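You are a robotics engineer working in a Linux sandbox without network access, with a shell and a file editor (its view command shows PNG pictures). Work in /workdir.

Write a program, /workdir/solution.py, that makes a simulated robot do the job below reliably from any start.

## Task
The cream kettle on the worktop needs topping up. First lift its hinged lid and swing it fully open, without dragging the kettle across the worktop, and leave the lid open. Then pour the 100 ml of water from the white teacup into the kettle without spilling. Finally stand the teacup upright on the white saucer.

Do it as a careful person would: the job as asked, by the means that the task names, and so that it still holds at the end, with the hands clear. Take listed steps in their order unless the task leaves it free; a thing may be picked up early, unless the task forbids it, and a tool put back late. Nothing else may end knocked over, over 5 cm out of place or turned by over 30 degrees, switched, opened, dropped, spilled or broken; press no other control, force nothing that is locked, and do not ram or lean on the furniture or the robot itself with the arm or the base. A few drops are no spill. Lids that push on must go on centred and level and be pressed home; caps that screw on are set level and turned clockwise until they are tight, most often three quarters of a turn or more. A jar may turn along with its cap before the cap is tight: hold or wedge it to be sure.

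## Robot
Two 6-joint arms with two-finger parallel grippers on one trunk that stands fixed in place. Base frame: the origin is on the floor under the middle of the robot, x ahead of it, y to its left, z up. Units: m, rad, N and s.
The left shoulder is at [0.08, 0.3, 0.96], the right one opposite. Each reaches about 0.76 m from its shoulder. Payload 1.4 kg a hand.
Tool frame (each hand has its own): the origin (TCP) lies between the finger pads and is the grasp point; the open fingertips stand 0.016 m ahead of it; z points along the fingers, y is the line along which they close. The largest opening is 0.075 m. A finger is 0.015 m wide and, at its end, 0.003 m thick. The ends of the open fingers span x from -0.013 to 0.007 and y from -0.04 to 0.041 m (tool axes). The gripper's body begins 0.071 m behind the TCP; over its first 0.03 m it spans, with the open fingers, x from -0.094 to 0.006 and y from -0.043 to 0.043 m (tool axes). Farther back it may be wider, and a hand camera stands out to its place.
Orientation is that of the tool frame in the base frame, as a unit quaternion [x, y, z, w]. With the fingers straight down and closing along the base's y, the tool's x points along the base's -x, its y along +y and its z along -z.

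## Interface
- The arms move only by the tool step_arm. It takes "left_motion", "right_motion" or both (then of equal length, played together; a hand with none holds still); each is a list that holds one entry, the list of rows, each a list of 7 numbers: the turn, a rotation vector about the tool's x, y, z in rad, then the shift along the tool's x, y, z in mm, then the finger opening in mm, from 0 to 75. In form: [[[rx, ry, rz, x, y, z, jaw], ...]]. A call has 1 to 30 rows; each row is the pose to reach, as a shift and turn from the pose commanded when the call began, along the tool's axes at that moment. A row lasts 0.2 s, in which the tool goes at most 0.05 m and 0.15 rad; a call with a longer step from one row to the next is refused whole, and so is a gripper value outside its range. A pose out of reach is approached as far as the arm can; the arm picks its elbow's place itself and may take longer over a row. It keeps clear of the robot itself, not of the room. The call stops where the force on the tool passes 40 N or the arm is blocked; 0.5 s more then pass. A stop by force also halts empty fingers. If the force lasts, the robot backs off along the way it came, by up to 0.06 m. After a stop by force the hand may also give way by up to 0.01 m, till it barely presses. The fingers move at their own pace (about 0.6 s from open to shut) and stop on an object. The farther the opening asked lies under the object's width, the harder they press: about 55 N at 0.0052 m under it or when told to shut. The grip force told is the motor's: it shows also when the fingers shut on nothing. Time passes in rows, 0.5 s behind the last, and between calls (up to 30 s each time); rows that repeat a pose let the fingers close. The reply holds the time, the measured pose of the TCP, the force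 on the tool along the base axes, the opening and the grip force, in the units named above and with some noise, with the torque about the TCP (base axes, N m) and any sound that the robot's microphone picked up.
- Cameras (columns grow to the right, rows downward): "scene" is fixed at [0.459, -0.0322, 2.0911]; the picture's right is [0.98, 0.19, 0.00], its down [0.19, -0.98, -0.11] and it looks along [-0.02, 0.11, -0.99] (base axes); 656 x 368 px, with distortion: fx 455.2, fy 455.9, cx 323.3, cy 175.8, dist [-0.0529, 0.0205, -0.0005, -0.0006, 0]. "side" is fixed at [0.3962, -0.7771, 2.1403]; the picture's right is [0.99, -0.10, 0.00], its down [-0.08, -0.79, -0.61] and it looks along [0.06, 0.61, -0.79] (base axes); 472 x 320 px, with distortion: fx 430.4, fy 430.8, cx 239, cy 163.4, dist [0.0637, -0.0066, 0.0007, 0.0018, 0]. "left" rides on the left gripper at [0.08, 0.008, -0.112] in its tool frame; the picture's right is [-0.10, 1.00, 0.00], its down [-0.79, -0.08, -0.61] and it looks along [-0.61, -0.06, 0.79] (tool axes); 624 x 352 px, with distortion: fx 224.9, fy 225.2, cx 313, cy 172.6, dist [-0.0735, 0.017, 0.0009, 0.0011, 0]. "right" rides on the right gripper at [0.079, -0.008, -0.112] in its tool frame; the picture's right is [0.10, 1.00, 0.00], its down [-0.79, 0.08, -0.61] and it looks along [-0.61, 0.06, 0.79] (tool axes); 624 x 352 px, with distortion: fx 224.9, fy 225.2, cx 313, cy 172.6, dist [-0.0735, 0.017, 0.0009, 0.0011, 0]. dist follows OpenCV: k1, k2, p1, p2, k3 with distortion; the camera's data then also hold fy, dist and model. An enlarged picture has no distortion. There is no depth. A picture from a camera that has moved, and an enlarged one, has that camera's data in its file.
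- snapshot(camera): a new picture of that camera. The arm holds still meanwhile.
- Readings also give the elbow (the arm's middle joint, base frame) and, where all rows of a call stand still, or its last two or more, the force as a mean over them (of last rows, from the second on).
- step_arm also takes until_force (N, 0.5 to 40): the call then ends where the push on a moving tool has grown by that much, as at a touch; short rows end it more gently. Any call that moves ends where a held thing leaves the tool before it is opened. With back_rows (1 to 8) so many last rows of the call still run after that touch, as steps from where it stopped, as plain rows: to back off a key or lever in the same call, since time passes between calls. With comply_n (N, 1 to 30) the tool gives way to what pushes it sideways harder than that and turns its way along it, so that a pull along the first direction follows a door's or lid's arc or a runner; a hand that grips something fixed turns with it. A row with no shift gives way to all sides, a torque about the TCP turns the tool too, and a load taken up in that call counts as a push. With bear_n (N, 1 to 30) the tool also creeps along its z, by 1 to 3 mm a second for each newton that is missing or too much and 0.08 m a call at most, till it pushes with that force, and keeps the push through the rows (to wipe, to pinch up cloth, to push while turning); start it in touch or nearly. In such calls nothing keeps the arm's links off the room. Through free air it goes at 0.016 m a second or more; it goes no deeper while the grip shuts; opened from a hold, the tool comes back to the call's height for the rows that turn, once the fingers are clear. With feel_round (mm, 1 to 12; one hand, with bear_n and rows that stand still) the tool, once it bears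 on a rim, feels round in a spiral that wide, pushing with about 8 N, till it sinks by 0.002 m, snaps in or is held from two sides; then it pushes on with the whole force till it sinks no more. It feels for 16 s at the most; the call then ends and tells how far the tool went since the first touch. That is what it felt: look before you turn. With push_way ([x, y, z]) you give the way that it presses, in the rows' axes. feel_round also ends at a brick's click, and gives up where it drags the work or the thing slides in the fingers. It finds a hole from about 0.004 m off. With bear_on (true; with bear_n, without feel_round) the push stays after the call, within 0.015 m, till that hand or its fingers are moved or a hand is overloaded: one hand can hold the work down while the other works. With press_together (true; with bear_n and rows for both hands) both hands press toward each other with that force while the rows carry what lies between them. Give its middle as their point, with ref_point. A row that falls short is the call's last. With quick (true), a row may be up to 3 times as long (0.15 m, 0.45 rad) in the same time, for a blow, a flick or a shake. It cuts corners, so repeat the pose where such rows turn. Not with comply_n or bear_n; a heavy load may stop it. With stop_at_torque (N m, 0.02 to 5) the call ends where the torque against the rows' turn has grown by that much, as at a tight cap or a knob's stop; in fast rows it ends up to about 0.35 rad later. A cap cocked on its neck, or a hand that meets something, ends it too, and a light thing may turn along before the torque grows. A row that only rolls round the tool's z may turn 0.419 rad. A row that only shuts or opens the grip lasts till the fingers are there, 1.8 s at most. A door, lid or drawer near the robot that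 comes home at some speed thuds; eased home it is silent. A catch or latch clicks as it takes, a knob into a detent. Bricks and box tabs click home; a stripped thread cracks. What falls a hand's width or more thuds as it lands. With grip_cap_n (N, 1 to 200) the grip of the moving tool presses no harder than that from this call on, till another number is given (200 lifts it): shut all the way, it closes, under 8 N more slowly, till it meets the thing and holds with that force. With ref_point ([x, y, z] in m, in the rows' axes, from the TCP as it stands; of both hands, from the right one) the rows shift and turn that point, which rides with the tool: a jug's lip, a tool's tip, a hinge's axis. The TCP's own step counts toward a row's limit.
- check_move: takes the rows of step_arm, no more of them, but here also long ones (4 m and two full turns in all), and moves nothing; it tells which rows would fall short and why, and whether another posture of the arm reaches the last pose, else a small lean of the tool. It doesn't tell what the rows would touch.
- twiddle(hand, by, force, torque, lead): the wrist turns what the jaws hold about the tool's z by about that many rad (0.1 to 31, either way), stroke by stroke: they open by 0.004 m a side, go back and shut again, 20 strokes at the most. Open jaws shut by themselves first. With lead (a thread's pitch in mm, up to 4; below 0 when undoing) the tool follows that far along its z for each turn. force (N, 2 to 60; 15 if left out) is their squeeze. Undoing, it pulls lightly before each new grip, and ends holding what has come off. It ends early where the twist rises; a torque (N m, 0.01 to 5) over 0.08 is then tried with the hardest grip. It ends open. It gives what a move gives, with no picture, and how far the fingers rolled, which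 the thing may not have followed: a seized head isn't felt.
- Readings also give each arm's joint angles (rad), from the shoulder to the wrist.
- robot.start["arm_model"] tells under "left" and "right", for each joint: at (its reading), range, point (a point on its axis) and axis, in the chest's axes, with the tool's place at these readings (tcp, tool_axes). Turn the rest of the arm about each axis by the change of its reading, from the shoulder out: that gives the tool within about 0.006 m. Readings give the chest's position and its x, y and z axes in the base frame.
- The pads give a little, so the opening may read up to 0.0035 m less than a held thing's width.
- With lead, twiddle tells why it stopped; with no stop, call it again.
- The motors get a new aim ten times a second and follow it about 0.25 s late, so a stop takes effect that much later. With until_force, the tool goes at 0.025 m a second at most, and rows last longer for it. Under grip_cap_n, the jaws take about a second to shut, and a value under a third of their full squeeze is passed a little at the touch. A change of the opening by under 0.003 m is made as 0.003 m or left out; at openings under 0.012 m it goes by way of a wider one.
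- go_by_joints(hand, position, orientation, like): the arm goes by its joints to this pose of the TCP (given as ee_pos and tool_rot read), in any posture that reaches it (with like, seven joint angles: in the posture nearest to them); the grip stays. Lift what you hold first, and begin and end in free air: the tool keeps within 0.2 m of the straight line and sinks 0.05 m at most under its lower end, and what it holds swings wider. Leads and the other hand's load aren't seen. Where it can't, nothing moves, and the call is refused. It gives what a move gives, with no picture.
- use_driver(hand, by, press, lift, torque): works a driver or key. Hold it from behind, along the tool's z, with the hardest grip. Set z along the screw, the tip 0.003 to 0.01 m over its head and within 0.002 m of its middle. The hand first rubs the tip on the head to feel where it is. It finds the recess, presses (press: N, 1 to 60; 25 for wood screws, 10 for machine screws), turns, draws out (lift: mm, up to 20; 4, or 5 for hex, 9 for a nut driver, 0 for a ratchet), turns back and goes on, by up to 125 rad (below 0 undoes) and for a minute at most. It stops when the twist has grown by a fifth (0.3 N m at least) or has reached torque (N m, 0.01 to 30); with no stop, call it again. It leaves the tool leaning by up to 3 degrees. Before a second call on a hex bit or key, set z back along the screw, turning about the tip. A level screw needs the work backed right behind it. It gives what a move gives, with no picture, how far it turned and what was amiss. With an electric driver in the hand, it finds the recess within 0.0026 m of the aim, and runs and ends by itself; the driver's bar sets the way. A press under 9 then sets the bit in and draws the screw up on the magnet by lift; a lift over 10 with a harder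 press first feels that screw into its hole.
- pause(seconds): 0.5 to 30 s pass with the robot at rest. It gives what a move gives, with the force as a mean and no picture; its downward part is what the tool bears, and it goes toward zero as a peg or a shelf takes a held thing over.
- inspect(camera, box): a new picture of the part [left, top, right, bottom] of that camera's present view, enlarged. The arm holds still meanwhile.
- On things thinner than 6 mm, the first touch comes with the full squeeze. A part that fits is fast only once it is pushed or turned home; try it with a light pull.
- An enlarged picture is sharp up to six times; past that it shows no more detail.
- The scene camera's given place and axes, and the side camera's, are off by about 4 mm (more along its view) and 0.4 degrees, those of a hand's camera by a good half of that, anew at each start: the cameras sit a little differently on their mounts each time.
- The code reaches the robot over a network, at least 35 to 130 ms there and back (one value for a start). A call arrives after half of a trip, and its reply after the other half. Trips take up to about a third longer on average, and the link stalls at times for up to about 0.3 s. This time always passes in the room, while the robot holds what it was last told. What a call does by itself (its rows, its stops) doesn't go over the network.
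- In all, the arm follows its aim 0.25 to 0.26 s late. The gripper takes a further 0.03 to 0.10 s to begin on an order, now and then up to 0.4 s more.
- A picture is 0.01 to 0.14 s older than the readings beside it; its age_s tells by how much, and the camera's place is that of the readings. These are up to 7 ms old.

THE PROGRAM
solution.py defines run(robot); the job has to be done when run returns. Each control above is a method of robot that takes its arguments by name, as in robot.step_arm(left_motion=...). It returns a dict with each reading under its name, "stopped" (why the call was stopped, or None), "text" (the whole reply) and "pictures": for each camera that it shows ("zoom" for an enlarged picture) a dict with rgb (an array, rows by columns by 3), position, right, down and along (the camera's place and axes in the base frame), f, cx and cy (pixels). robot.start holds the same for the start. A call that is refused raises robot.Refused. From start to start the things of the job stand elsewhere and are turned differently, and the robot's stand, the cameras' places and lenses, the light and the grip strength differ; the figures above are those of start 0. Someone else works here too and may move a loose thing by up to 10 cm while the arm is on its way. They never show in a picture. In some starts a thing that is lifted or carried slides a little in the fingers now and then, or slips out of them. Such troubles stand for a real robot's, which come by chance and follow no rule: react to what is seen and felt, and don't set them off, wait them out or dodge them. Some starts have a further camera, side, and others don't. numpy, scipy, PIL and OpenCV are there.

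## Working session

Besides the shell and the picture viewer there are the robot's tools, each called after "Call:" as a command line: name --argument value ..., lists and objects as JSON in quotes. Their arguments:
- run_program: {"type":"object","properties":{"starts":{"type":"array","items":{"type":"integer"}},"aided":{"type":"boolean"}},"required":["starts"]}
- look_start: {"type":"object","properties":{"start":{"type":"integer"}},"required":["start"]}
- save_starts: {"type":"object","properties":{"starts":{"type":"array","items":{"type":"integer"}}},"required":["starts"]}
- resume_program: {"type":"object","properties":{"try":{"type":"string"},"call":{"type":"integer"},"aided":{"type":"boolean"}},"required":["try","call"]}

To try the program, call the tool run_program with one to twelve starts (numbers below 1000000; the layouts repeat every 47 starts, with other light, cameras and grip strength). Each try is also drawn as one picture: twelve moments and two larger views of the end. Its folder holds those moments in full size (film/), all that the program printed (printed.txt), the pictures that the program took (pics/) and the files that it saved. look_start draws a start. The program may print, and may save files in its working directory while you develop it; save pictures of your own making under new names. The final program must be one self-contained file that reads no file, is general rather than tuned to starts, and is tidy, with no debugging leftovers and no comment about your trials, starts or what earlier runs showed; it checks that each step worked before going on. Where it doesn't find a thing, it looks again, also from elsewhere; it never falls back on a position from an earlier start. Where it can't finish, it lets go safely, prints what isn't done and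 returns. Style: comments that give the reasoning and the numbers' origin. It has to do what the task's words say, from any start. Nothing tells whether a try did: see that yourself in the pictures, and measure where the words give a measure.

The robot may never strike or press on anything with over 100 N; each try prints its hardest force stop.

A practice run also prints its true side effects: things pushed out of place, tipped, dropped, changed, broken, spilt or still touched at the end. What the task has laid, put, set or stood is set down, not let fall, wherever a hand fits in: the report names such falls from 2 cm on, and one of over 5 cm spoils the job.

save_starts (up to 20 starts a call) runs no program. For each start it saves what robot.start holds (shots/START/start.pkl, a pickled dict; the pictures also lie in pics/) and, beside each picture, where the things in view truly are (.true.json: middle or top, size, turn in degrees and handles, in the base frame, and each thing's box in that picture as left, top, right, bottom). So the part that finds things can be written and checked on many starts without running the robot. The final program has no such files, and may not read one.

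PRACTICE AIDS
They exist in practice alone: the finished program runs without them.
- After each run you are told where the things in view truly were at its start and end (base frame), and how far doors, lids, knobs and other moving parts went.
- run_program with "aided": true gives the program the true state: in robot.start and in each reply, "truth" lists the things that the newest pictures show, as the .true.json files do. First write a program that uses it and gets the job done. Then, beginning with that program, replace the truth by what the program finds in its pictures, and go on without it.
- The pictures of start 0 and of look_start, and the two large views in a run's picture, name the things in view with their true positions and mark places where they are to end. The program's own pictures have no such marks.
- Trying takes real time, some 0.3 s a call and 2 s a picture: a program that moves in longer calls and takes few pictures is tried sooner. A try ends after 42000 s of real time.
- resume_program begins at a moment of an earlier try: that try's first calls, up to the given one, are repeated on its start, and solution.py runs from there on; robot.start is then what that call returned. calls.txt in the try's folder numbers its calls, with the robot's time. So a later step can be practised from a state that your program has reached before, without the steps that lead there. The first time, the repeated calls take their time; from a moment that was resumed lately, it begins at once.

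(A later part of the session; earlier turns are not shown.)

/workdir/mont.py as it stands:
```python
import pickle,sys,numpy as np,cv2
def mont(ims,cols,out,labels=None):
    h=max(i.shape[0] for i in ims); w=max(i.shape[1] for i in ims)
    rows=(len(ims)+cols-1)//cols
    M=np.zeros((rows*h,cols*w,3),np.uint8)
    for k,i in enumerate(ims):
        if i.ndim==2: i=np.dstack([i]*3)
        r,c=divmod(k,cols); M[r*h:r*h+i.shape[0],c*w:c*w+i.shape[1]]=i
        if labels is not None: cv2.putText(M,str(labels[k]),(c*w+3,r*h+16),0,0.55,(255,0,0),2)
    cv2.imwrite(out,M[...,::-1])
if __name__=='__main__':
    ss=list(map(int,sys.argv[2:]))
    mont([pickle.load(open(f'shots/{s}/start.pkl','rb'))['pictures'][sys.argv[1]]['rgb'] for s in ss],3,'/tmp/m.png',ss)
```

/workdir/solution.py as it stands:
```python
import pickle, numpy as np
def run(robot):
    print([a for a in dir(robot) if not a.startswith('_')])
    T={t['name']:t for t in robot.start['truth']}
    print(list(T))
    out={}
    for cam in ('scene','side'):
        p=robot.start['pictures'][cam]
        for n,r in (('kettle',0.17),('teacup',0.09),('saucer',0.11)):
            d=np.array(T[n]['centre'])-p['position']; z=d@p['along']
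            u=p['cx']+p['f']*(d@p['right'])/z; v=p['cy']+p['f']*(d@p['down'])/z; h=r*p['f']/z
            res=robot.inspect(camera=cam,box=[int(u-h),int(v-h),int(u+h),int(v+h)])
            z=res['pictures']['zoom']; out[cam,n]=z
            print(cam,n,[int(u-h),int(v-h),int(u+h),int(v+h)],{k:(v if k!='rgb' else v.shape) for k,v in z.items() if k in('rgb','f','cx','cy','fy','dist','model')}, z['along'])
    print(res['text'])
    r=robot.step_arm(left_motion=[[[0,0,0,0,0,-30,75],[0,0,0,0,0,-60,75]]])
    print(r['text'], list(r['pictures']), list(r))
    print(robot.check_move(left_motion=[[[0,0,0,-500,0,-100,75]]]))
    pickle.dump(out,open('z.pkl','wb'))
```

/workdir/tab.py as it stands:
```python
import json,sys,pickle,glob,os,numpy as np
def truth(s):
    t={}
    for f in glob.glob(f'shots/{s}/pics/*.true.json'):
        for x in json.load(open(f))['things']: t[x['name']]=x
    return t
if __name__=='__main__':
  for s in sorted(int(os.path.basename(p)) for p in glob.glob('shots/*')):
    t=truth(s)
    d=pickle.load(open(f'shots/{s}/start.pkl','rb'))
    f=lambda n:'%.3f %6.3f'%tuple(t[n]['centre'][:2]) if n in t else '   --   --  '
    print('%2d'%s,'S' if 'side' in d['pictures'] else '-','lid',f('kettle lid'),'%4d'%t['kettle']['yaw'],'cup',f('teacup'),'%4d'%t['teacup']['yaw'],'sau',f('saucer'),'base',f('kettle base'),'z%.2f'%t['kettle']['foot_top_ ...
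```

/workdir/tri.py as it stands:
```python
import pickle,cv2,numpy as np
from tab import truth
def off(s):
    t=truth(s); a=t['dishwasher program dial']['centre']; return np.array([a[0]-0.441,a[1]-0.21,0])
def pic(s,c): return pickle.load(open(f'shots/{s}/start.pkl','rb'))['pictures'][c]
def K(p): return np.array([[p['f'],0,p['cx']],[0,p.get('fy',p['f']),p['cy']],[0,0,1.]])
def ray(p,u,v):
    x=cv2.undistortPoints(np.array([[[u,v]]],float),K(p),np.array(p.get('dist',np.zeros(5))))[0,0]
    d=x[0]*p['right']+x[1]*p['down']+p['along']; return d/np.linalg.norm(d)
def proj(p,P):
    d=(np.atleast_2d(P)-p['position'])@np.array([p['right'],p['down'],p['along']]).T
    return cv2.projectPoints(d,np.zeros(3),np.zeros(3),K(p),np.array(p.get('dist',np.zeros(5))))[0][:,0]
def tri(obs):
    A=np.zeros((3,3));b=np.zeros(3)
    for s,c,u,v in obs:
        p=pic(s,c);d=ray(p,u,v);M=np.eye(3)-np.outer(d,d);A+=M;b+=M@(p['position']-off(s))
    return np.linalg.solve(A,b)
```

```bash
mkdir -p /workdir/dev; cd /workdir; cat > dev/kin.py <<'E'
import numpy as np, cv2, pickle
from scipy.spatial.transform import Rotation as Rot
SIDE={'left':1.0,'right':-1.0}
L1,L2,L3,BEND=0.264,0.2522,0.0741,0.2402
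WRIST=np.array([0.044,0.0,0.1663])
LO=np.array([-2.583,-1.536,0.035,-1.536,0.035,-2.059]); HI=np.array([3.019,2.059,3.054,1.536,3.107,2.059])
def unit(v):
    v=np.asarray(v,float); return v/np.linalg.norm(v,axis=-1,keepdims=True)
def rot(axis,a):
    return Rot.from_rotvec(np.asarray(axis,float)*np.asarray(a,float)[...,None]).as_matrix()
X,Y,Z=np.eye(3)
def fk(hand,q):
    q=np.asarray(q,float); s=SIDE[hand]
    Rz=rot(Z,-s*q[...,0]); out=Rz[...,0]
    d=lambda a: np.sin(a)[...,None]*out+np.cos(a)[...,None]*Z
    sh=np.array([0.06,0.3*s,0.96])+0.02*out
    el=sh+L1*d(q[...,1]); w1=el+L2*d(q[...,1]+q[...,2]-BEND); ph=q[...,1]+q[...,2]+q[...,3]; w2=w1+L3*d(ph)
    R=Rz@rot(Y,ph)@rot(X,-s*(q[...,4]-np.pi/2))@rot(Z,-s*q[...,5])
    return w2+R@WRIST,R,np.stack([sh,el,w1,w2],-2)
def ik(hand,p,R):
    s=SIDE[hand]; w=p-R@WRIST-np.array([0.06,0.3*s,0.96])
    az=np.arctan2(w[...,1],w[...,0]); M=np.swapaxes(rot(Z,az),-1,-2)@R
    ph=np.arctan2(M[...,0,2],M[...,2,2]); ph=(ph+0.8)%(2*np.pi)-0.8
    b=-np.arcsin(np.clip(M[...,1,2],-1,1)); c=np.arctan2(M[...,1,0],M[...,1,1])
    r=np.hypot(w[...,0],w[...,1])-0.02-L3*np.sin(ph); h=w[...,2]-L3*np.cos(ph)
    ce=(r*r+h*h-L1*L1-L2*L2)/(2*L1*L2); e=np.arccos(np.clip(ce,-1,1))
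    q2=np.arctan2(r,h)-np.arctan2(L2*np.sin(e),L1+L2*np.cos(e)); q4=e+BEND
    q=np.stack([-s*az,q2,q4,ph-q2-q4,np.pi/2-s*b,-s*c],-1)
    m=np.minimum(q-LO,HI-q).min(-1)
    return q,np.minimum(m,np.where(ce<1,e-0.25,-0.25-(ce-1)))
def tool(az,tilt,roll):
    return rot(Z,az)@rot(Y,np.pi-np.asarray(tilt))@rot(Z,roll)
def pose(r,h): return np.array(r[h+'_ee_pos']),Rot.from_quat(r[h+'_tool_rot']).as_matrix()
def joints(r,h): return np.delete(np.array(r[h+'_joint angles']),2)
class Dev:
    def __init__(s,robot): s.r=robot; s.last=robot.start; s.jaw={'left':75,'right':75}; s.log=[]
    def rows(s,h,poses,jaw=None,**kw):
        if jaw is not None: s.jaw[h]=jaw
        p0,R0=pose(s.last,h); pts=[]; pa,Ra=p0,R0
        sp=kw.pop('speed',1.0)
        for p,R in poses:
            rv=Rot.from_matrix(Ra.T@R).as_rotvec()
            n=int(max(np.linalg.norm(p-pa)/(0.04*sp),np.linalg.norm(rv)/(0.12*sp)))+1
            pts+=[(pa+(p-pa)*k/n,Ra@Rot.from_rotvec(rv*k/n).as_matrix()) for k in range(1,n+1)]; pa,Ra=p,R
        for i in range(0,len(pts),30):
            rows=[[*map(float,Rot.from_matrix(R0.T@R).as_rotvec()),*map(float,1000*R0.T@(p-p0)),s.jaw[h]] for p,R in pts[i:i+30]]
            s.last=s.r.step_arm(**{h+'_motion':[rows]},**kw); p0,R0=pts[min(i+29,len(pts)-1)]
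            if s.last['stopped']: print('STOP',s.last['stopped']); break
        return s.last
    def to(s,h,p,R,n=2,**kw):
        for i in range(n): s.rows(h,[(np.array(p),R)],**kw)
    def toq(s,h,q,**kw):
        q0=joints(s.last,h); n=int(np.abs(q-q0).max()/0.06)+1
        P,R,_=fk(h,q0+(q-q0)*np.linspace(0,1,n+1)[1:,None]); s.rows(h,list(zip(P,R)),**kw)
    def snap(s,cam,tag='',box=None):
        r=s.r.snapshot(camera=cam) if box is None else s.r.inspect(camera=cam,box=[int(b) for b in box])
        p=r['pictures'][cam if box is None else 'zoom']
        s.log.append(dict(tag=tag,cam=cam,pic=p,truth=r.get('truth'),read={k:v for k,v in s.last.items() if k not in('pictures','truth','text','arm_model')})); return p
    def save(s): pickle.dump(s.log,open('log.pkl','wb'))
E
python3 - <<'E'
import sys; sys.path.insert(0,'dev')
from kin import *
d=pickle.load(open('shots/2/start.pkl','rb'))
for h in SIDE:
    p,R=pose(d,h); q=joints(d,h); P,RR,_=fk(h,q); print(P-p,Rot.from_matrix(R.T@RR).as_rotvec(),ik(h,p,R)[0]-q)
    m=d['arm_model'][h]; qq=np.array([0.3,0.5,1.2,0.4,2.0,0.7]); dq=np.insert(qq,2,0)-m['at']
    p=np.array(m['tcp']);R=np.array(m['tool_axes']).T
    for i in range(6,-1,-1):
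        if i==2: continue
        Ri=rot(np.array(m['axis'][i]),dq[i]); p=m['point'][i]+Ri@(p-m['point'][i]); R=Ri@R
    P,RR,_=fk(h,qq); print(P-p-[0,0,.96],np.abs(R-RR).max(),ik(h,P,RR))
# candidate views
CAM=np.array([0.08,0,-0.112])
for h,p,o in [('left',(0.50,0.36,1.02),(0.1,0.7,0)),('left',(0.50,0.40,1.0),(0,1.0,0)),('right',(0.53,0.03,1.18),(0.6,1.5,0)),('right',(0.53,0.03,1.15),(0.3,1.4,1.5)),('left',(0.52,0.2,1.18),(-0.3,1.5,0))]:
    print(ik(h,np.array(p),tool(*o)))
E
```

```text
[-1.65561919e-04 -7.71081167e-06 -2.09402727e-04] [ 7.93183574e-04 -5.96612437e-04  1.15778947e-05] [ 0.00042471  0.00133387 -0.00219171  0.0014539   0.00079445  0.0004408 ]
[ 1.31327590e-04 -3.47255981e-05 -1.07175158e-04] 0.00011944464870528027 (array([0.3, 0.5, 1.2, 0.4, 2. , 0.7]), np.float64(0.7097999999999995))
[-1.49776059e-05  4.81777667e-04 -6.87134484e-05] [-0.00167791  0.00016235  0.00100874] [-4.87496931e-04  6.73019388e-05 -3.65301753e-04 -8.19210504e-04
  1.26287398e-03 -1.50274329e-03]
[1.63161994e-04 7.00217769e-05 2.58994374e-05] 7.918600041667556e-05 (array([0.3, 0.5, 1.2, 0.4, 2. , 0.7]), np.float64(0.7097999999999995))
(array([-0.14256961,  0.19472451,  1.56381205,  0.68350264,  1.54337708,
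       -0.0325672 ]), np.float64(0.8524973612950397))
(array([-0.29950835,  0.04325227,  1.98980896,  0.12942736,  1.31989577,
       -0.16532129]), np.float64(1.0641910404563841))
(array([ 6.16959054e-01,  2.55428131e-01,  1.45443962e+00, -6.82649490e-02,
        1.58771289e+00,  1.19975050e-03]), np.float64(0.9642396199003063))
(array([ 0.6328668 ,  0.23437906,  1.66454229, -0.1476175 ,  1.89863699,
        1.55869544]), np.float64(0.5003045588377764))
(array([ 0.16881485, -0.13858122,  1.87229535, -0.09150997,  1.43994169,
       -0.009333  ]), np.float64(1.1817046459421043))
```

```bash
cd /workdir; cat > dev/ex1.py <<'E'
def run(robot):
    D=Dev(robot)
    def up(h):
        p,R=pose(D.last,h); D.rows(h,[(p+[-0.02,0,0.08],R)])
        D.toq(h,ik(h,np.array([0.33,0.3*SIDE[h],1.15]),tool(0,0.9,0))[0])
    up('left'); up('right')
    def go(h,p,o):
        q,m=ik(h,np.array(p),tool(*o)); assert m>0,(p,o,q,m)
        D.toq(h,q); D.to(h,p,tool(*o),n=1); P,R=pose(D.last,h); print(h,np.round(P-p,4),np.round(Rot.from_matrix(R.T@tool(*o)).as_rotvec(),3),D.last[h+'_contact_force'])
    go('left',(0.50,0.36,1.04),(0.0,0.6,0)); D.snap('left')
    go('left',(0.49,0.36,1.0),(0.0,0.95,0)); D.snap('left')
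    go('left',(0.46,0.36,1.1),(0.0,0.95,0))
    go('right',(0.53,0.04,1.19),(0.8,1.4,0)); D.snap('right'); D.snap('right',box=[212,0,412,112])
    go('right',(0.50,0.10,1.125),(0.45,1.55,-1.57)); D.snap('right');D.snap('right',box=[200,60,424,186])
    D.snap('scene',box=[200,60,480,260]); D.snap('side',box=[150,60,330,200])
    go('left',(0.36,0.22,1.2),(-1.0,1.2,0)); D.snap('left')
    D.save()
E
cat dev/kin.py dev/ex1.py > solution.py
```

```text
(no output)
```

Call:
run_program --starts '[0]'

```text
start 0: the program ran to its end; ended at 33 s after 25 calls; force stops 0; side effects: none; picture: runs/005_start0/film.png
truly, at the start (base frame, m): kettle lid middle [0.602, 0.137, 1.109], turned to -0.0 degrees (shut 0.0, open 82.0); teacup middle [0.55, 0.339, 0.941], turned -11.0 degrees; kettle middle [0.61, 0.11, 1.008], turned -71.0 degrees; saucer middle [0.567, -0.174, 0.92], turned 169.0 degrees; dishwasher power button middle [0.45, 0.27, 0.771], slid to -0.0 (shut 0.0, open 0.002); dishwasher program dial middle [0.441, 0.21, 0.777], turned to 0.0 degrees (shut 0.0, open 240.0); dishwasher start button middle [0.45, -0.07, 0.771], slid to -0.0 (shut 0.0, open 0.002); kettle switch middle [0.527, 0.056, 0.932], turned to -0.0 degrees (shut 0.0, open 14.0); top right waiters' station drawer middle [0.676, -0.372, 0.788], slid to 0.0 (shut 0.0, open 0.475); second right waiters' station drawer middle [0.676, -0.372, 0.642], slid to 0.0 (shut 0.0, open 0.475)
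truly, at the end (base frame, m): kettle lid middle [0.602, 0.137, 1.109], turned to -0.0 degrees (shut 0.0, open 82.0); teacup middle [0.55, 0.339, 0.941], turned -11.0 degrees; kettle middle [0.61, 0.11, 1.008], turned -71.0 degrees; saucer middle [0.567, -0.174, 0.92], turned 169.0 degrees; kettle switch middle [0.527, 0.056, 0.932], turned to -0.0 degrees (shut 0.0, open 14.0)
truly, parts that move: kettle lid turns from 0 (shut) to 82 (open) degrees: -0 at the start, -0 to -0 on the way, -0 at the end; dishwasher power button slides from 0 (shut) to 2 (open) mm: -0 at the start, -0 to -0 on the way, -0 at the end; dishwasher program dial turns from 0 (shut) to 240 (open) degrees: 0 at the start, 0 to 0 on the way, 0 at the end; dishwasher start button slides from 0 (shut) to 2 (open) mm: -0 at the start, -0 to -0 on the way, -0 at the end; kettle switch turns from 0 (shut) to 14 (open) degrees: -0 at the start, -0 to -0 on the way, -0 at the end; top right waiters' station drawer slides from 0 (shut) to 475 (open) mm: 0 at the start, 0 to 0 on the way, 0 at the end; second right waiters' station drawer slides from 0 (shut) to 475 (open) mm: 0 at the start, 0 to 0 on the way, 0 at the end
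left [ 0.0016 -0.0004  0.0023] [-0.002  0.007  0.001] [-2.8, -1.1, -1.1]
left [ 0.0008 -0.0005  0.0001] [-0.004  0.004  0.   ] [3.4, 1.6, 1.2]
left [-0.0012  0.0005  0.0059] [0.005 0.013 0.004] [-5.7, -3.1, -6.3]
right [-0.0004  0.0008  0.0007] [0.003 0.    0.   ] [-2.7, -1.7, -0.7]
right [0.0009 0.     0.0014] [-0.009 -0.    -0.002] [1.1, 1.0, 1.8]
left [-0.0001  0.0003  0.0014] [ 0.004 -0.001 -0.   ] [-1.4, -1.0, -2.0]
```

```bash
cd /workdir; cat > show.py <<'E'
import pickle,sys,glob
from mont import mont
L=pickle.load(open(glob.glob(f'runs/{int(sys.argv[1]):03d}_*/log.pkl')[0],'rb'))
idx=[int(a) for a in sys.argv[3:]] or range(len(L))
mont([L[i]['pic']['rgb'] for i in idx],int(sys.argv[2]),'/tmp/m.png',['%d %s'%(i,L[i]['tag']) for i in idx])
E
python3 show.py 5 3
```

```text
(no output)
```

View /tmp/m.png

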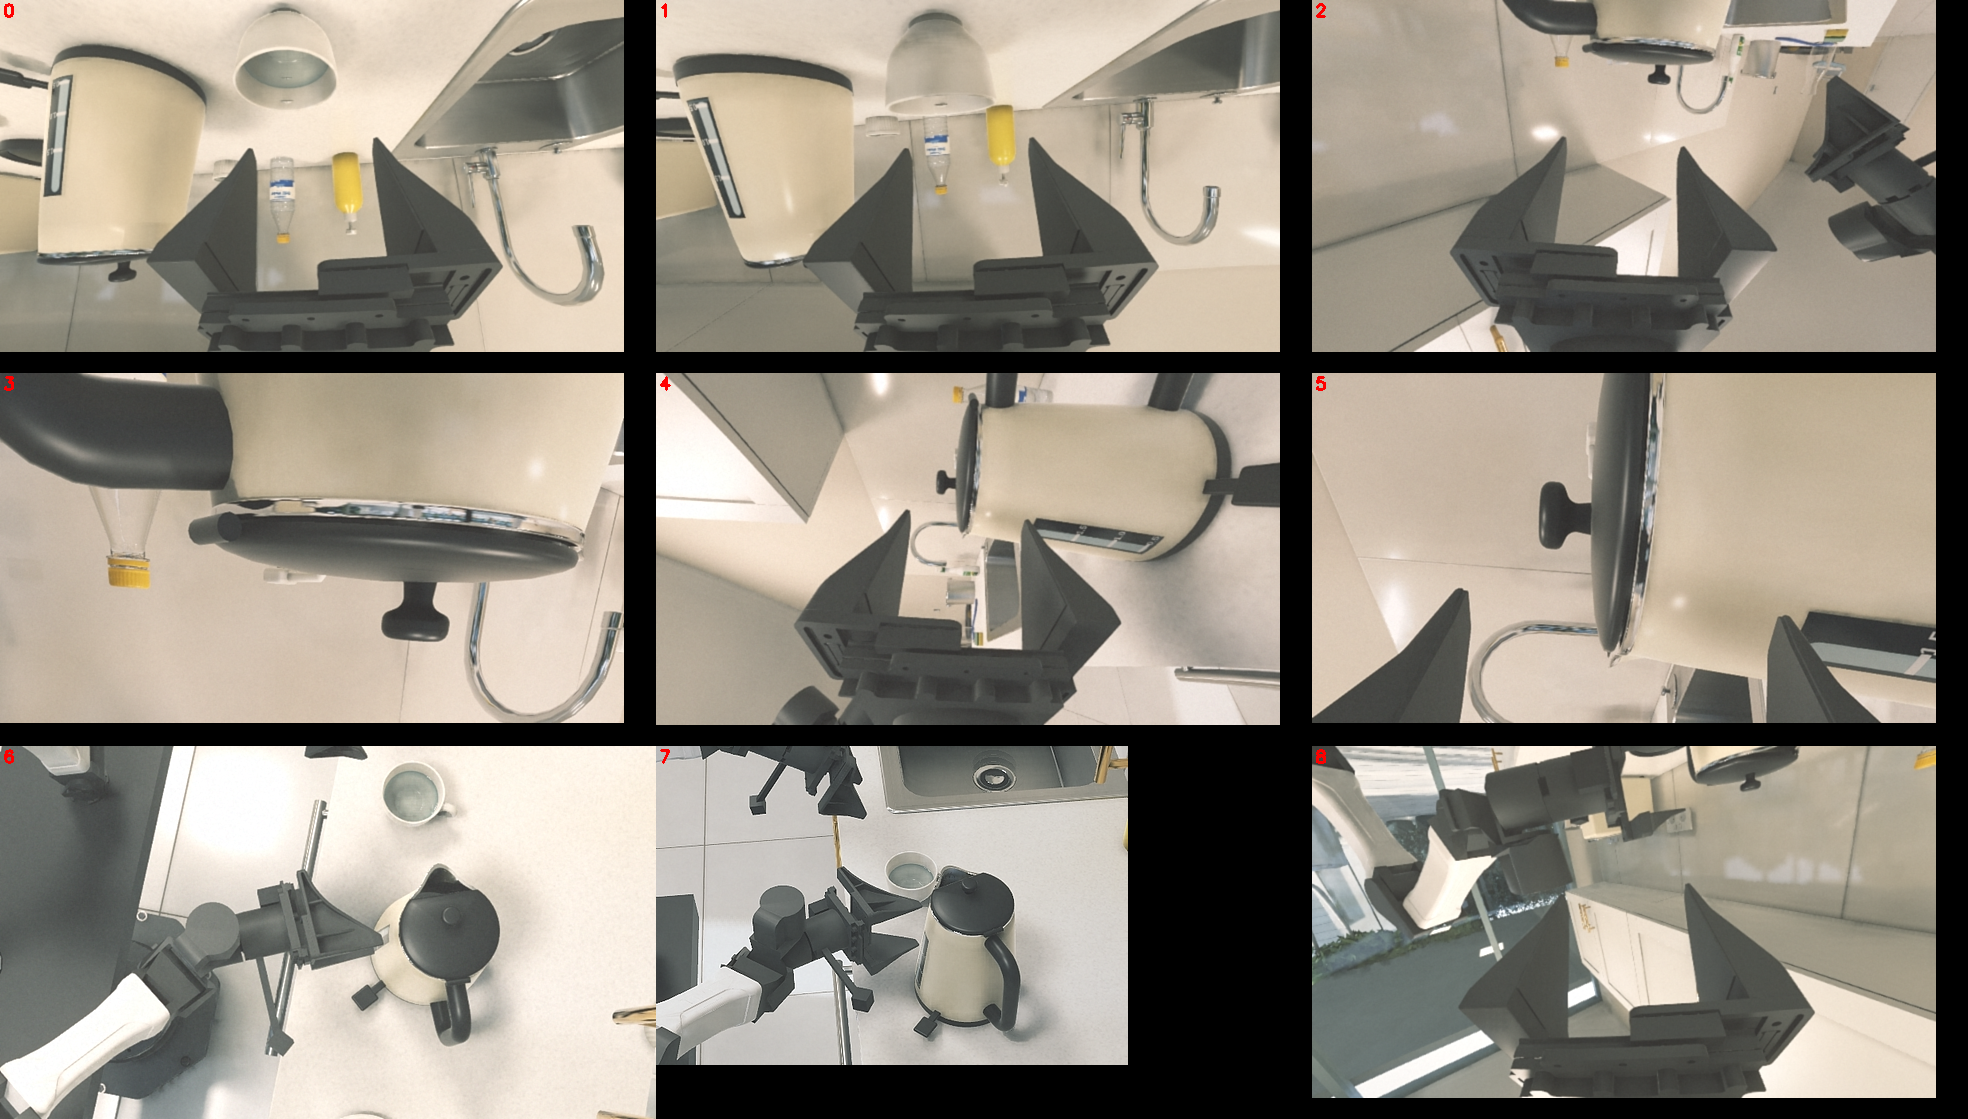

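```bash
cd /workdir; cat > ov.py <<'E'
import sys; sys.path.insert(0,'dev')
from kin import *
from tri import proj,ray
from mont import mont
import glob
def load(n): return pickle.load(open(glob.glob(f'runs/{n:03d}_*/log.pkl')[0],'rb'))
def circ(c,r,z,n=90):
    a=np.linspace(0,2*np.pi,n); return np.c_[c[0]+r*np.cos(a),c[1]+r*np.sin(a),np.full(n,z)]
def dots(im,p,P,col=(255,0,0),s=1):
    P=np.atleast_2d(P); ok=(P-p['position'])@p['along']>0.02
    if ok.any():
      for u,v in proj(p,P[ok]):
        if abs(u)<5000 and abs(v)<5000: cv2.circle(im,(int(round((u+.5)*s-.5)),int(round((v+.5)*s-.5))),1,col,-1)
E
python3 - <<'E'
from ov import *
L=load(5); ims=[]
k=np.array([0.602,0.137]); c=np.array([0.55,0.339])-0.013*np.array([np.cos(-.19),np.sin(-.19)])
for i in (0,1,2,4,6,7):
    p=L[i]['pic']; im=p['rgb'].copy()
    for P in (circ(k,.078,.912),circ(k,.058,1.109),circ(c,.043,.972),circ(c,.022,.91,30),circ((.596,.152),.009,1.135,12)): dots(im,p,P)
    for h in SIDE:
        t,R=pose(L[i]['read'],h)
        dots(im,p,t+np.array([[0,0,0],[0,.0375,.016],[0,-.0375,.016],[.08,0,-.112],[-.044,0,-.166]])@R.T,(0,255,0))
    ims.append(im)
mont(ims,3,'/tmp/m.png')
E
```

```text
(no output)
```

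View /tmp/m.png

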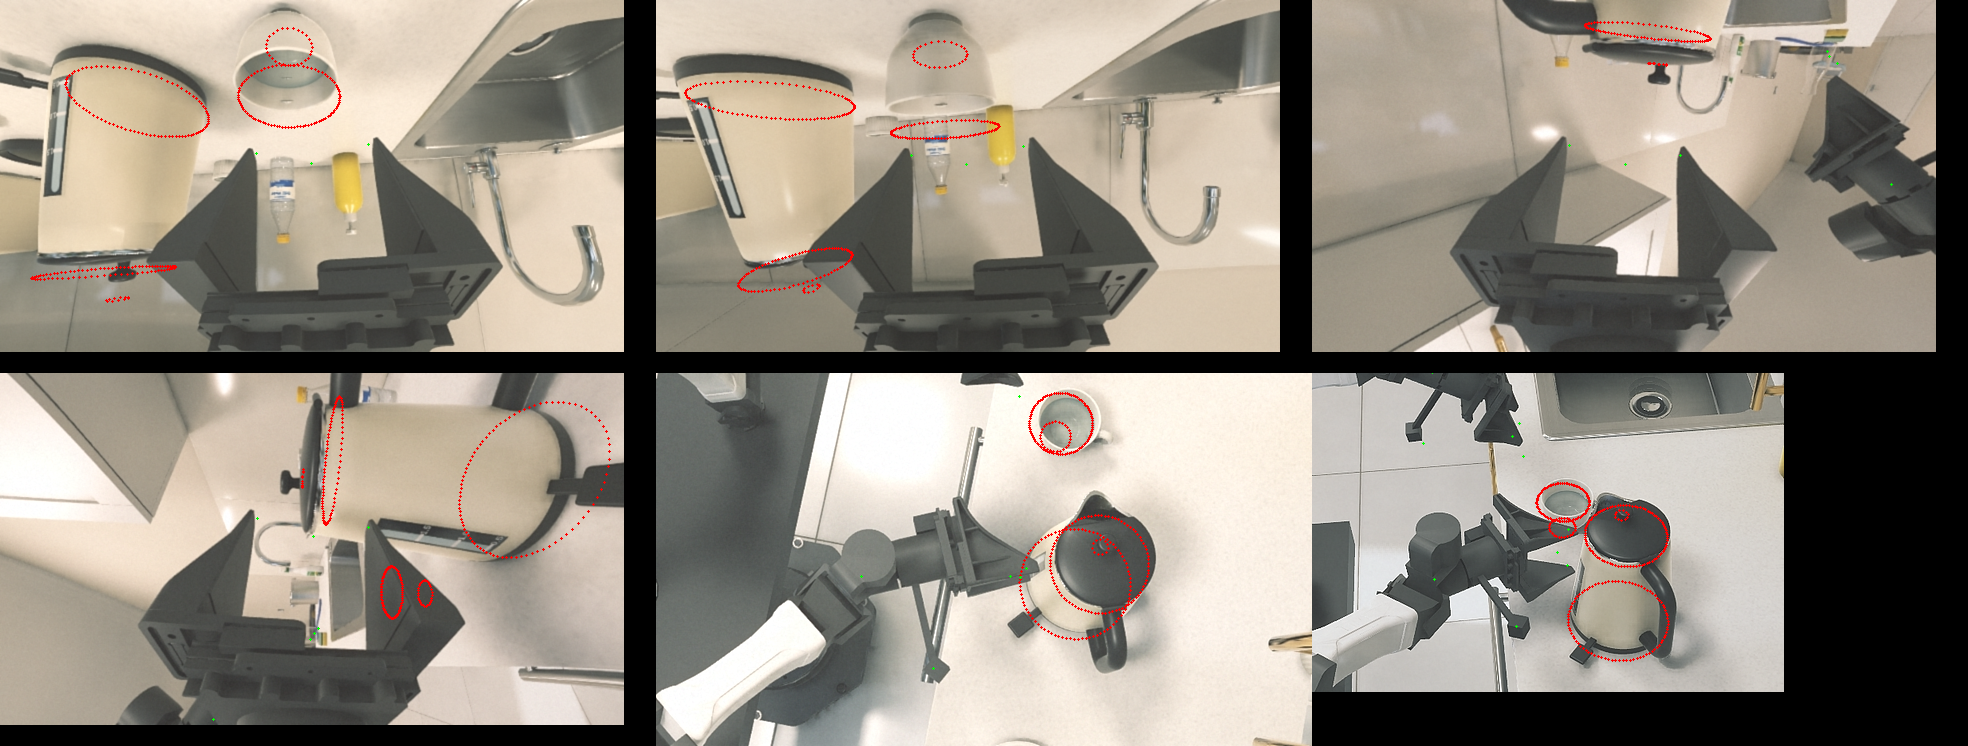

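```bash
cd /workdir; cat >> ov.py <<'E'
def rect(p,o,ex,ey,xr,yr,res=0.0004,step=0.01):
    xs=np.arange(xr[0],xr[1],res); ys=np.arange(yr[1],yr[0],-res)
    P=o+xs[None,:,None]*ex+ys[:,None,None]*ey
    uv=proj(p,P.reshape(-1,3)).reshape(len(ys),len(xs),2).astype(np.float32)
    im=cv2.remap(p['rgb'],uv[...,0],uv[...,1],cv2.INTER_CUBIC)
    for x in np.arange(np.ceil(xr[0]/step),xr[1]/step):
        for y in np.arange(np.ceil(yr[0]/step),yr[1]/step):
            u,v=int((x*step-xr[0])/res),int((yr[1]-y*step)/res)
            cv2.circle(im,(u,v),2 if x==0 or y==0 else 1,(255,0,0) if x%5==0 or y%5==0 else (0,200,0),-1)
    return im
E
python3 - <<'E'
from ov import *
L=load(5); ims=[]
t,R=pose(L[6]['read'],'right'); s=np.sign(R[2,1])
ims.append(rect(L[6]['pic'],t+s*0.02*R[:,1],R[:,2],R[:,0]*-1,(-0.28,0.04),(-0.11,0.11),0.0004))
ims.append(rect(L[7]['pic'],t,R[:,2],R[:,1]*s,(-0.28,0.04),(-0.11,0.11),0.0004))
p=L[0]['pic']; t,R=pose(L[0]['read'],'left')
ims.append(rect(p,t+0.006*R[:,0],R[:,1],R[:,2],(-0.12,0.12),(-0.1,0.03),0.0003))
p=L[8]['pic']; t,R=pose(L[8]['read'],'right')
ims.append(rect(p,t-0.044*R[:,0],R[:,2],R[:,1]*s,(-0.28,0.04),(-0.06,0.11),0.0004))
mont(ims,2,'/tmp/m.png')
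E
```

```text
(no output)
```

View /tmp/m.png

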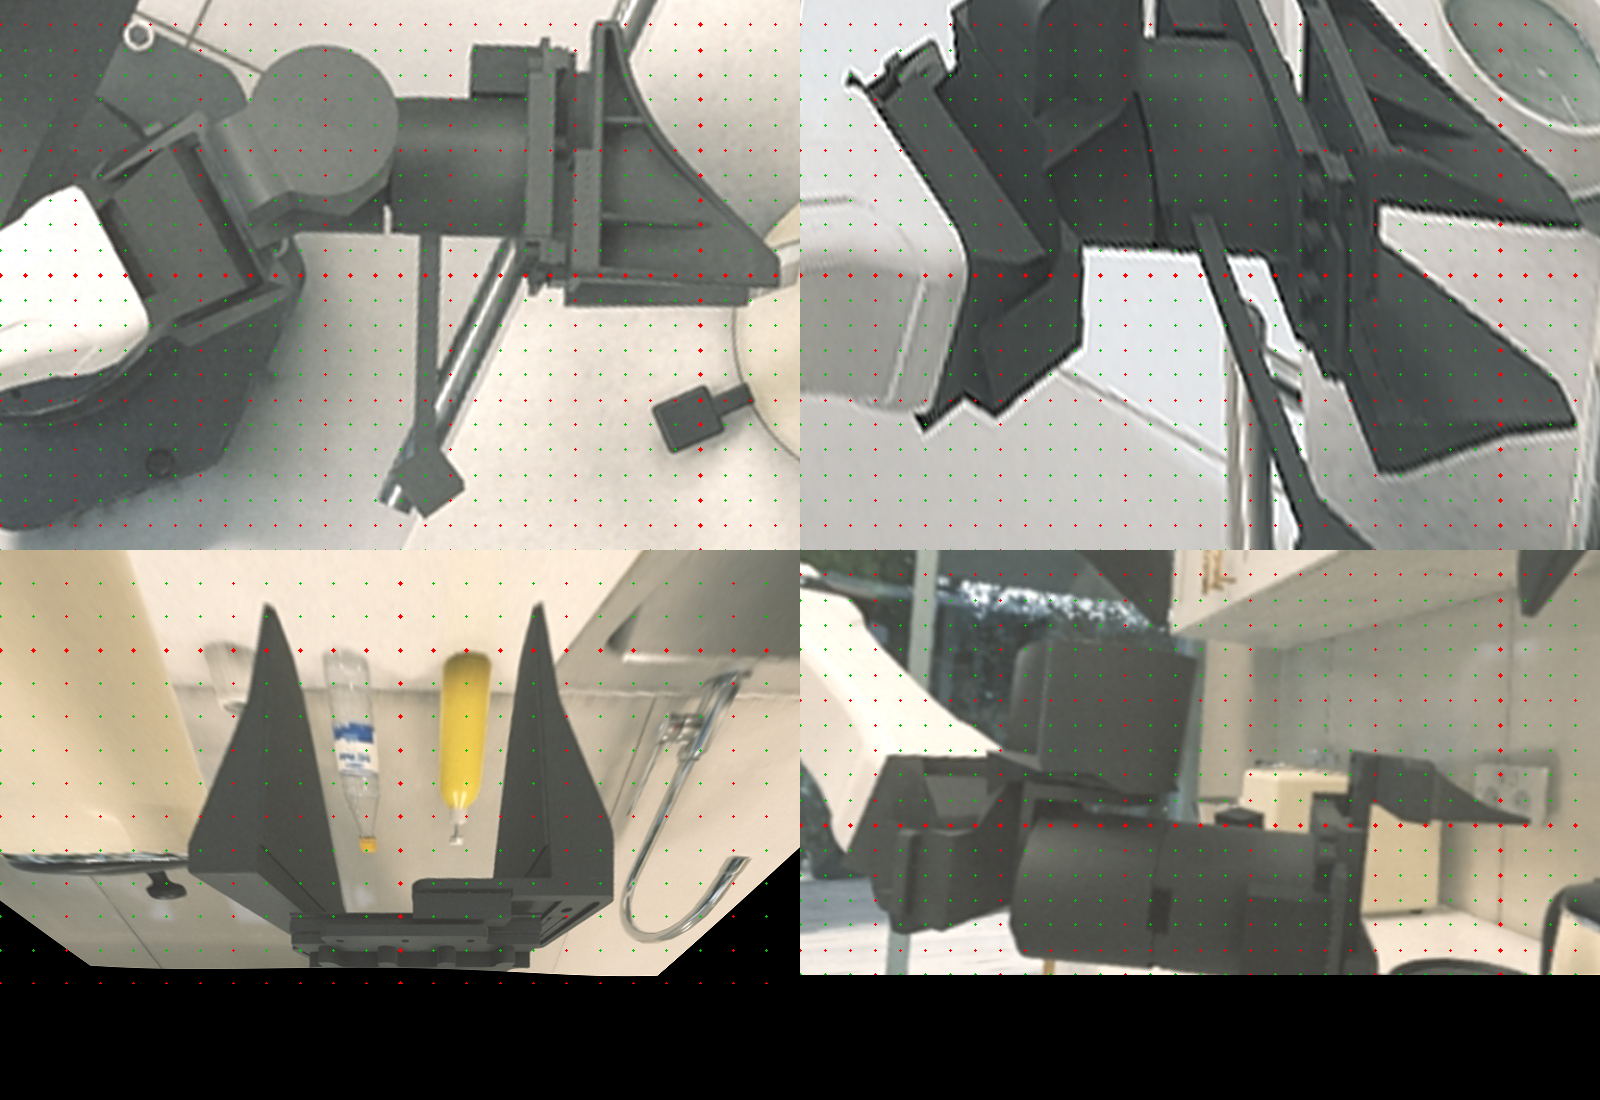

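```bash
cd /workdir; cat > dev/ex2.py <<'E'
def body(h,q):
    p,R,J=fk(h,q)
    S=np.array([[0,.04,0,.025],[0,-.04,0,.025],[-.02,.05,-.045,.035],[-.02,-.05,-.045,.035],[-.07,.05,-.055,.035],[-.07,-.05,-.055,.035],[-.044,0,-.1,.06],[.085,0,-.12,.025],[.04,0,-.12,.02]])
    P=p[...,None,:]+np.einsum('...ij,kj->...ki',R,S[:,:3])
    A=np.stack([J[...,3,:],J[...,2,:],(J[...,2,:]+J[...,1,:])/2,J[...,1,:]],-2)
    return np.concatenate([P,A],-2),np.r_[S[:,3],.08,.05,.05,.05]
def clear(h,q,T):
    P,r=body(h,q); k=np.array(T['kettle']['centre']); c=np.array(T['teacup']['centre'])
    d=np.maximum(np.linalg.norm(P[...,:2]-k[:2],axis=-1)-0.11,P[...,2]-1.14)
    d=np.minimum(d,np.maximum(np.linalg.norm(P[...,:2]-c[:2],axis=-1)-0.06,P[...,2]-.975))
    d=np.minimum(d,P[...,2]-.935); d=np.minimum(d,np.maximum(0.57-P[...,0],1.44-P[...,2])); d=np.minimum(d,.78-P[...,0])
    d=np.minimum(d,SIDE[h]*P[...,1]+0.2)
    return (d-r).min(-1)
def run(robot):
    D=Dev(robot); T={t['name']:t for t in robot.start['truth']}; rng=np.random.default_rng(int(T['kettle']['yaw'])+500)
    park={h:ik(h,np.array([0.25,0.55*SIDE[h],1.12]),tool(0.9*SIDE[h],0.8,0))[0] for h in SIDE}
    for h in SIDE:
        p,R=pose(D.last,h); D.rows(h,[(p+[-0.02,0,0.1],R)]); D.toq(h,park[h])
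    for cam in ('scene','side'):
        p=D.snap(cam)
        for n,r in (('kettle',0.15),('teacup',0.07),('saucer',0.1)):
            d=np.array(T[n]['centre'])-p['position']; z=d@p['along']
            u=p['cx']+p['f']*(d@p['right'])/z; v=p['cy']+p['f']*(d@p['down'])/z; e=r*p['f']/z
            try: D.snap(cam,n,[u-e,v-e,u+e,v+e])
            except robot.Refused as ex: print(ex)
    for h in SIDE:
        n=0; cp=np.array([.08,0,-.112]); ca=np.array([-.61,0,.79]); cd=np.array([-.79,0,-.61])
        for it in range(40000):
            p=rng.uniform([.3,-.35,.97],[.7,.45,1.3]); R=tool(rng.uniform(-1.6,1.6),rng.uniform(0,1.6),rng.uniform(-2,2))
            q,m=ik(h,p,R)
            if m<0.12: continue
            c=p+R@cp; ok=True
            for tgt in (np.r_[T['kettle lid']['centre'][:2],1.12],np.r_[T['kettle lid']['centre'][:2],.92],np.array(T['teacup' if h=='left' else 'saucer']['centre'])):
                d=R.T@(tgt-c); z=d@ca
                ok&=z>0.1 and abs(d[1]/z)<1.0 and -0.6<d@cd/z<0.05
            if not ok or clear(h,q,T)<0.03: continue
            q0=joints(D.last,h)
            if clear(h,q0+(q-q0)*np.linspace(0,1,30)[:,None],T).min()<0.022: continue
            D.toq(h,q); D.snap(h,'cal'); n+=1
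            if n%4==0:
                q0=joints(D.last,h); D.toq(h,q0+0.06*rng.choice([-1,1],6)*[.3,.2,.2,1,1,1]); D.toq(h,q0); D.snap(h,'again')
            if n>=12 and clear(h,q+(park[h]-q)*np.linspace(0,1,30)[:,None],T).min()>0.02: break
        D.toq(h,park[h])
    D.save()
E
cat dev/kin.py dev/ex2.py > solution.py
```

```text
(no output)
```

Call:
run_program --starts '[1,10]' --aided true

```text
start 1: the program ran to its end; ended at 147 s after 83 calls; force stops 0; side effects: none; picture: runs/006_start1/film.png
truly, at the start (base frame, m): kettle lid middle [0.592, 0.009, 1.109], turned to -0.0 degrees (shut 0.0, open 82.0); teacup middle [0.538, 0.337, 0.941], turned -119.0 degrees; kettle middle [0.62, 0.014, 1.008], turned 11.0 degrees; saucer middle [0.465, -0.252, 0.92], turned 152.0 degrees; dishwasher power button middle [0.4, 0.27, 0.771], slid to -0.0 (shut 0.0, open 0.002); dishwasher program dial middle [0.391, 0.21, 0.777], turned to 0.0 degrees (shut 0.0, open 240.0); dishwasher start button middle [0.4, -0.07, 0.771], slid to -0.0 (shut 0.0, open 0.002); top right waiters' station drawer middle [0.626, -0.372, 0.788], slid to 0.0 (shut 0.0, open 0.475); kettle base middle [0.681, -0.252, 0.921], turned -90.0 degrees; second right waiters' station drawer middle [0.626, -0.372, 0.642], slid to 0.0 (shut 0.0, open 0.475); kettle switch middle [0.662, -0.076, 0.932], turned to -0.0 degrees (shut 0.0, open 14.0)
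truly, at the end (base frame, m): kettle lid middle [0.592, 0.009, 1.109], turned to -0.0 degrees (shut 0.0, open 82.0); teacup middle [0.538, 0.337, 0.941], turned -119.0 degrees; kettle middle [0.62, 0.014, 1.008], turned 11.0 degrees; saucer middle [0.465, -0.252, 0.92], turned 152.0 degrees; milk jug middle [0.551, -0.82, 0.96], turned -120.0 degrees; coffee machine pod lever middle [0.685, -0.6, 1.145], turned to -0.0 degrees (shut 0.0, open 95.0)
truly, parts that move: kettle lid turns from 0 (shut) to 82 (open) degrees: -0 at the start, -0 to -0 on the way, -0 at the end; dishwasher power button slides from 0 (shut) to 2 (open) mm: -0 at the start, -0 to -0 on the way, -0 at the end; dishwasher program dial turns from 0 (shut) to 240 (open) degrees: 0 at the start, 0 to 0 on the way, 0 at the end; dishwasher start button slides from 0 (shut) to 2 (open) mm: -0 at the start, -0 to -0 on the way, -0 at the end; top right waiters' station drawer slides from 0 (shut) to 475 (open) mm: 0 at the start, 0 to 0 on the way, 0 at the end; second right waiters' station drawer slides from 0 (shut) to 475 (open) mm: 0 at the start, 0 to 0 on the way, 0 at the end; kettle switch turns from 0 (shut) to 14 (open) degrees: -0 at the start, -0 to -0 on the way, -0 at the end; coffee machine pod lever turns from 0 (shut) to 95 (open) degrees: -0 at the start, -0 to -0 on the way, -0 at the end

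start 10: the program ran to its end; ended at 140 s after 84 calls; force stops 0; side effects: none; picture: runs/006_start10/film.png
truly, at the start (base frame, m): kettle lid middle [0.563, -0.075, 1.109], turned to -0.0 degrees (shut 0.0, open 82.0); teacup middle [0.646, 0.229, 0.941], turned -58.0 degrees; kettle middle [0.54, -0.059, 1.008], turned 147.0 degrees; saucer middle [0.515, -0.33, 0.92], turned -154.0 degrees; dishwasher power button middle [0.4, 0.22, 0.771], slid to -0.0 (shut 0.0, open 0.002); dishwasher program dial middle [0.391, 0.16, 0.777], turned to 0.0 degrees (shut 0.0, open 240.0); dishwasher start button middle [0.4, -0.12, 0.771], slid to -0.0 (shut 0.0, open 0.002); top right waiters' station drawer middle [0.626, -0.422, 0.788], slid to 0.0 (shut 0.0, open 0.475); kettle switch middle [0.572, 0.035, 0.932], turned to -0.0 degrees (shut 0.0, open 14.0); second right waiters' station drawer middle [0.626, -0.422, 0.642], slid to 0.0 (shut 0.0, open 0.475)
truly, at the end (base frame, m): kettle lid middle [0.563, -0.075, 1.109], turned to -0.0 degrees (shut 0.0, open 82.0); teacup middle [0.646, 0.229, 0.941], turned -58.0 degrees; kettle middle [0.54, -0.059, 1.008], turned 147.0 degrees; saucer middle [0.515, -0.33, 0.92], turned -154.0 degrees; coffee machine pod lever middle [0.685, -0.65, 1.145], turned to -0.0 degrees (shut 0.0, open 95.0)
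truly, parts that move: kettle lid turns from 0 (shut) to 82 (open) degrees: -0 at the start, -0 to -0 on the way, -0 at the end; dishwasher power button slides from 0 (shut) to 2 (open) mm: -0 at the start, -0 to -0 on the way, -0 at the end; dishwasher program dial turns from 0 (shut) to 240 (open) degrees: 0 at the start, 0 to 0 on the way, 0 at the end; dishwasher start button slides from 0 (shut) to 2 (open) mm: -0 at the start, -0 to -0 on the way, -0 at the end; top right waiters' station drawer slides from 0 (shut) to 475 (open) mm: 0 at the start, 0 to 0 on the way, 0 at the end; kettle switch turns from 0 (shut) to 14 (open) degrees: -0 at the start, -0 to -0 on the way, -0 at the end; second right waiters' station drawer slides from 0 (shut) to 475 (open) mm: 0 at the start, 0 to 0 on the way, 0 at the end; washing-up liquid's pump slides from 0 (shut) to 15 (open) mm: -0 at the start, -0 to -0 on the way, -0 at the end
```

```bash
cd /workdir; cat >> ov.py <<'E'
def loadr(n,s): return pickle.load(open(f'runs/{n:03d}_start{s}/log.pkl','rb'))
E
python3 - <<'E'
from ov import *
L=loadr(6,1); print(len(L),len(loadr(6,10)))
idx=[1,2,3,5,6,7,8,10,14,24,26,30]
mont([L[i]['pic']['rgb'] for i in idx],3,'/tmp/m.png',idx)
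E
```

```text
38 38
```

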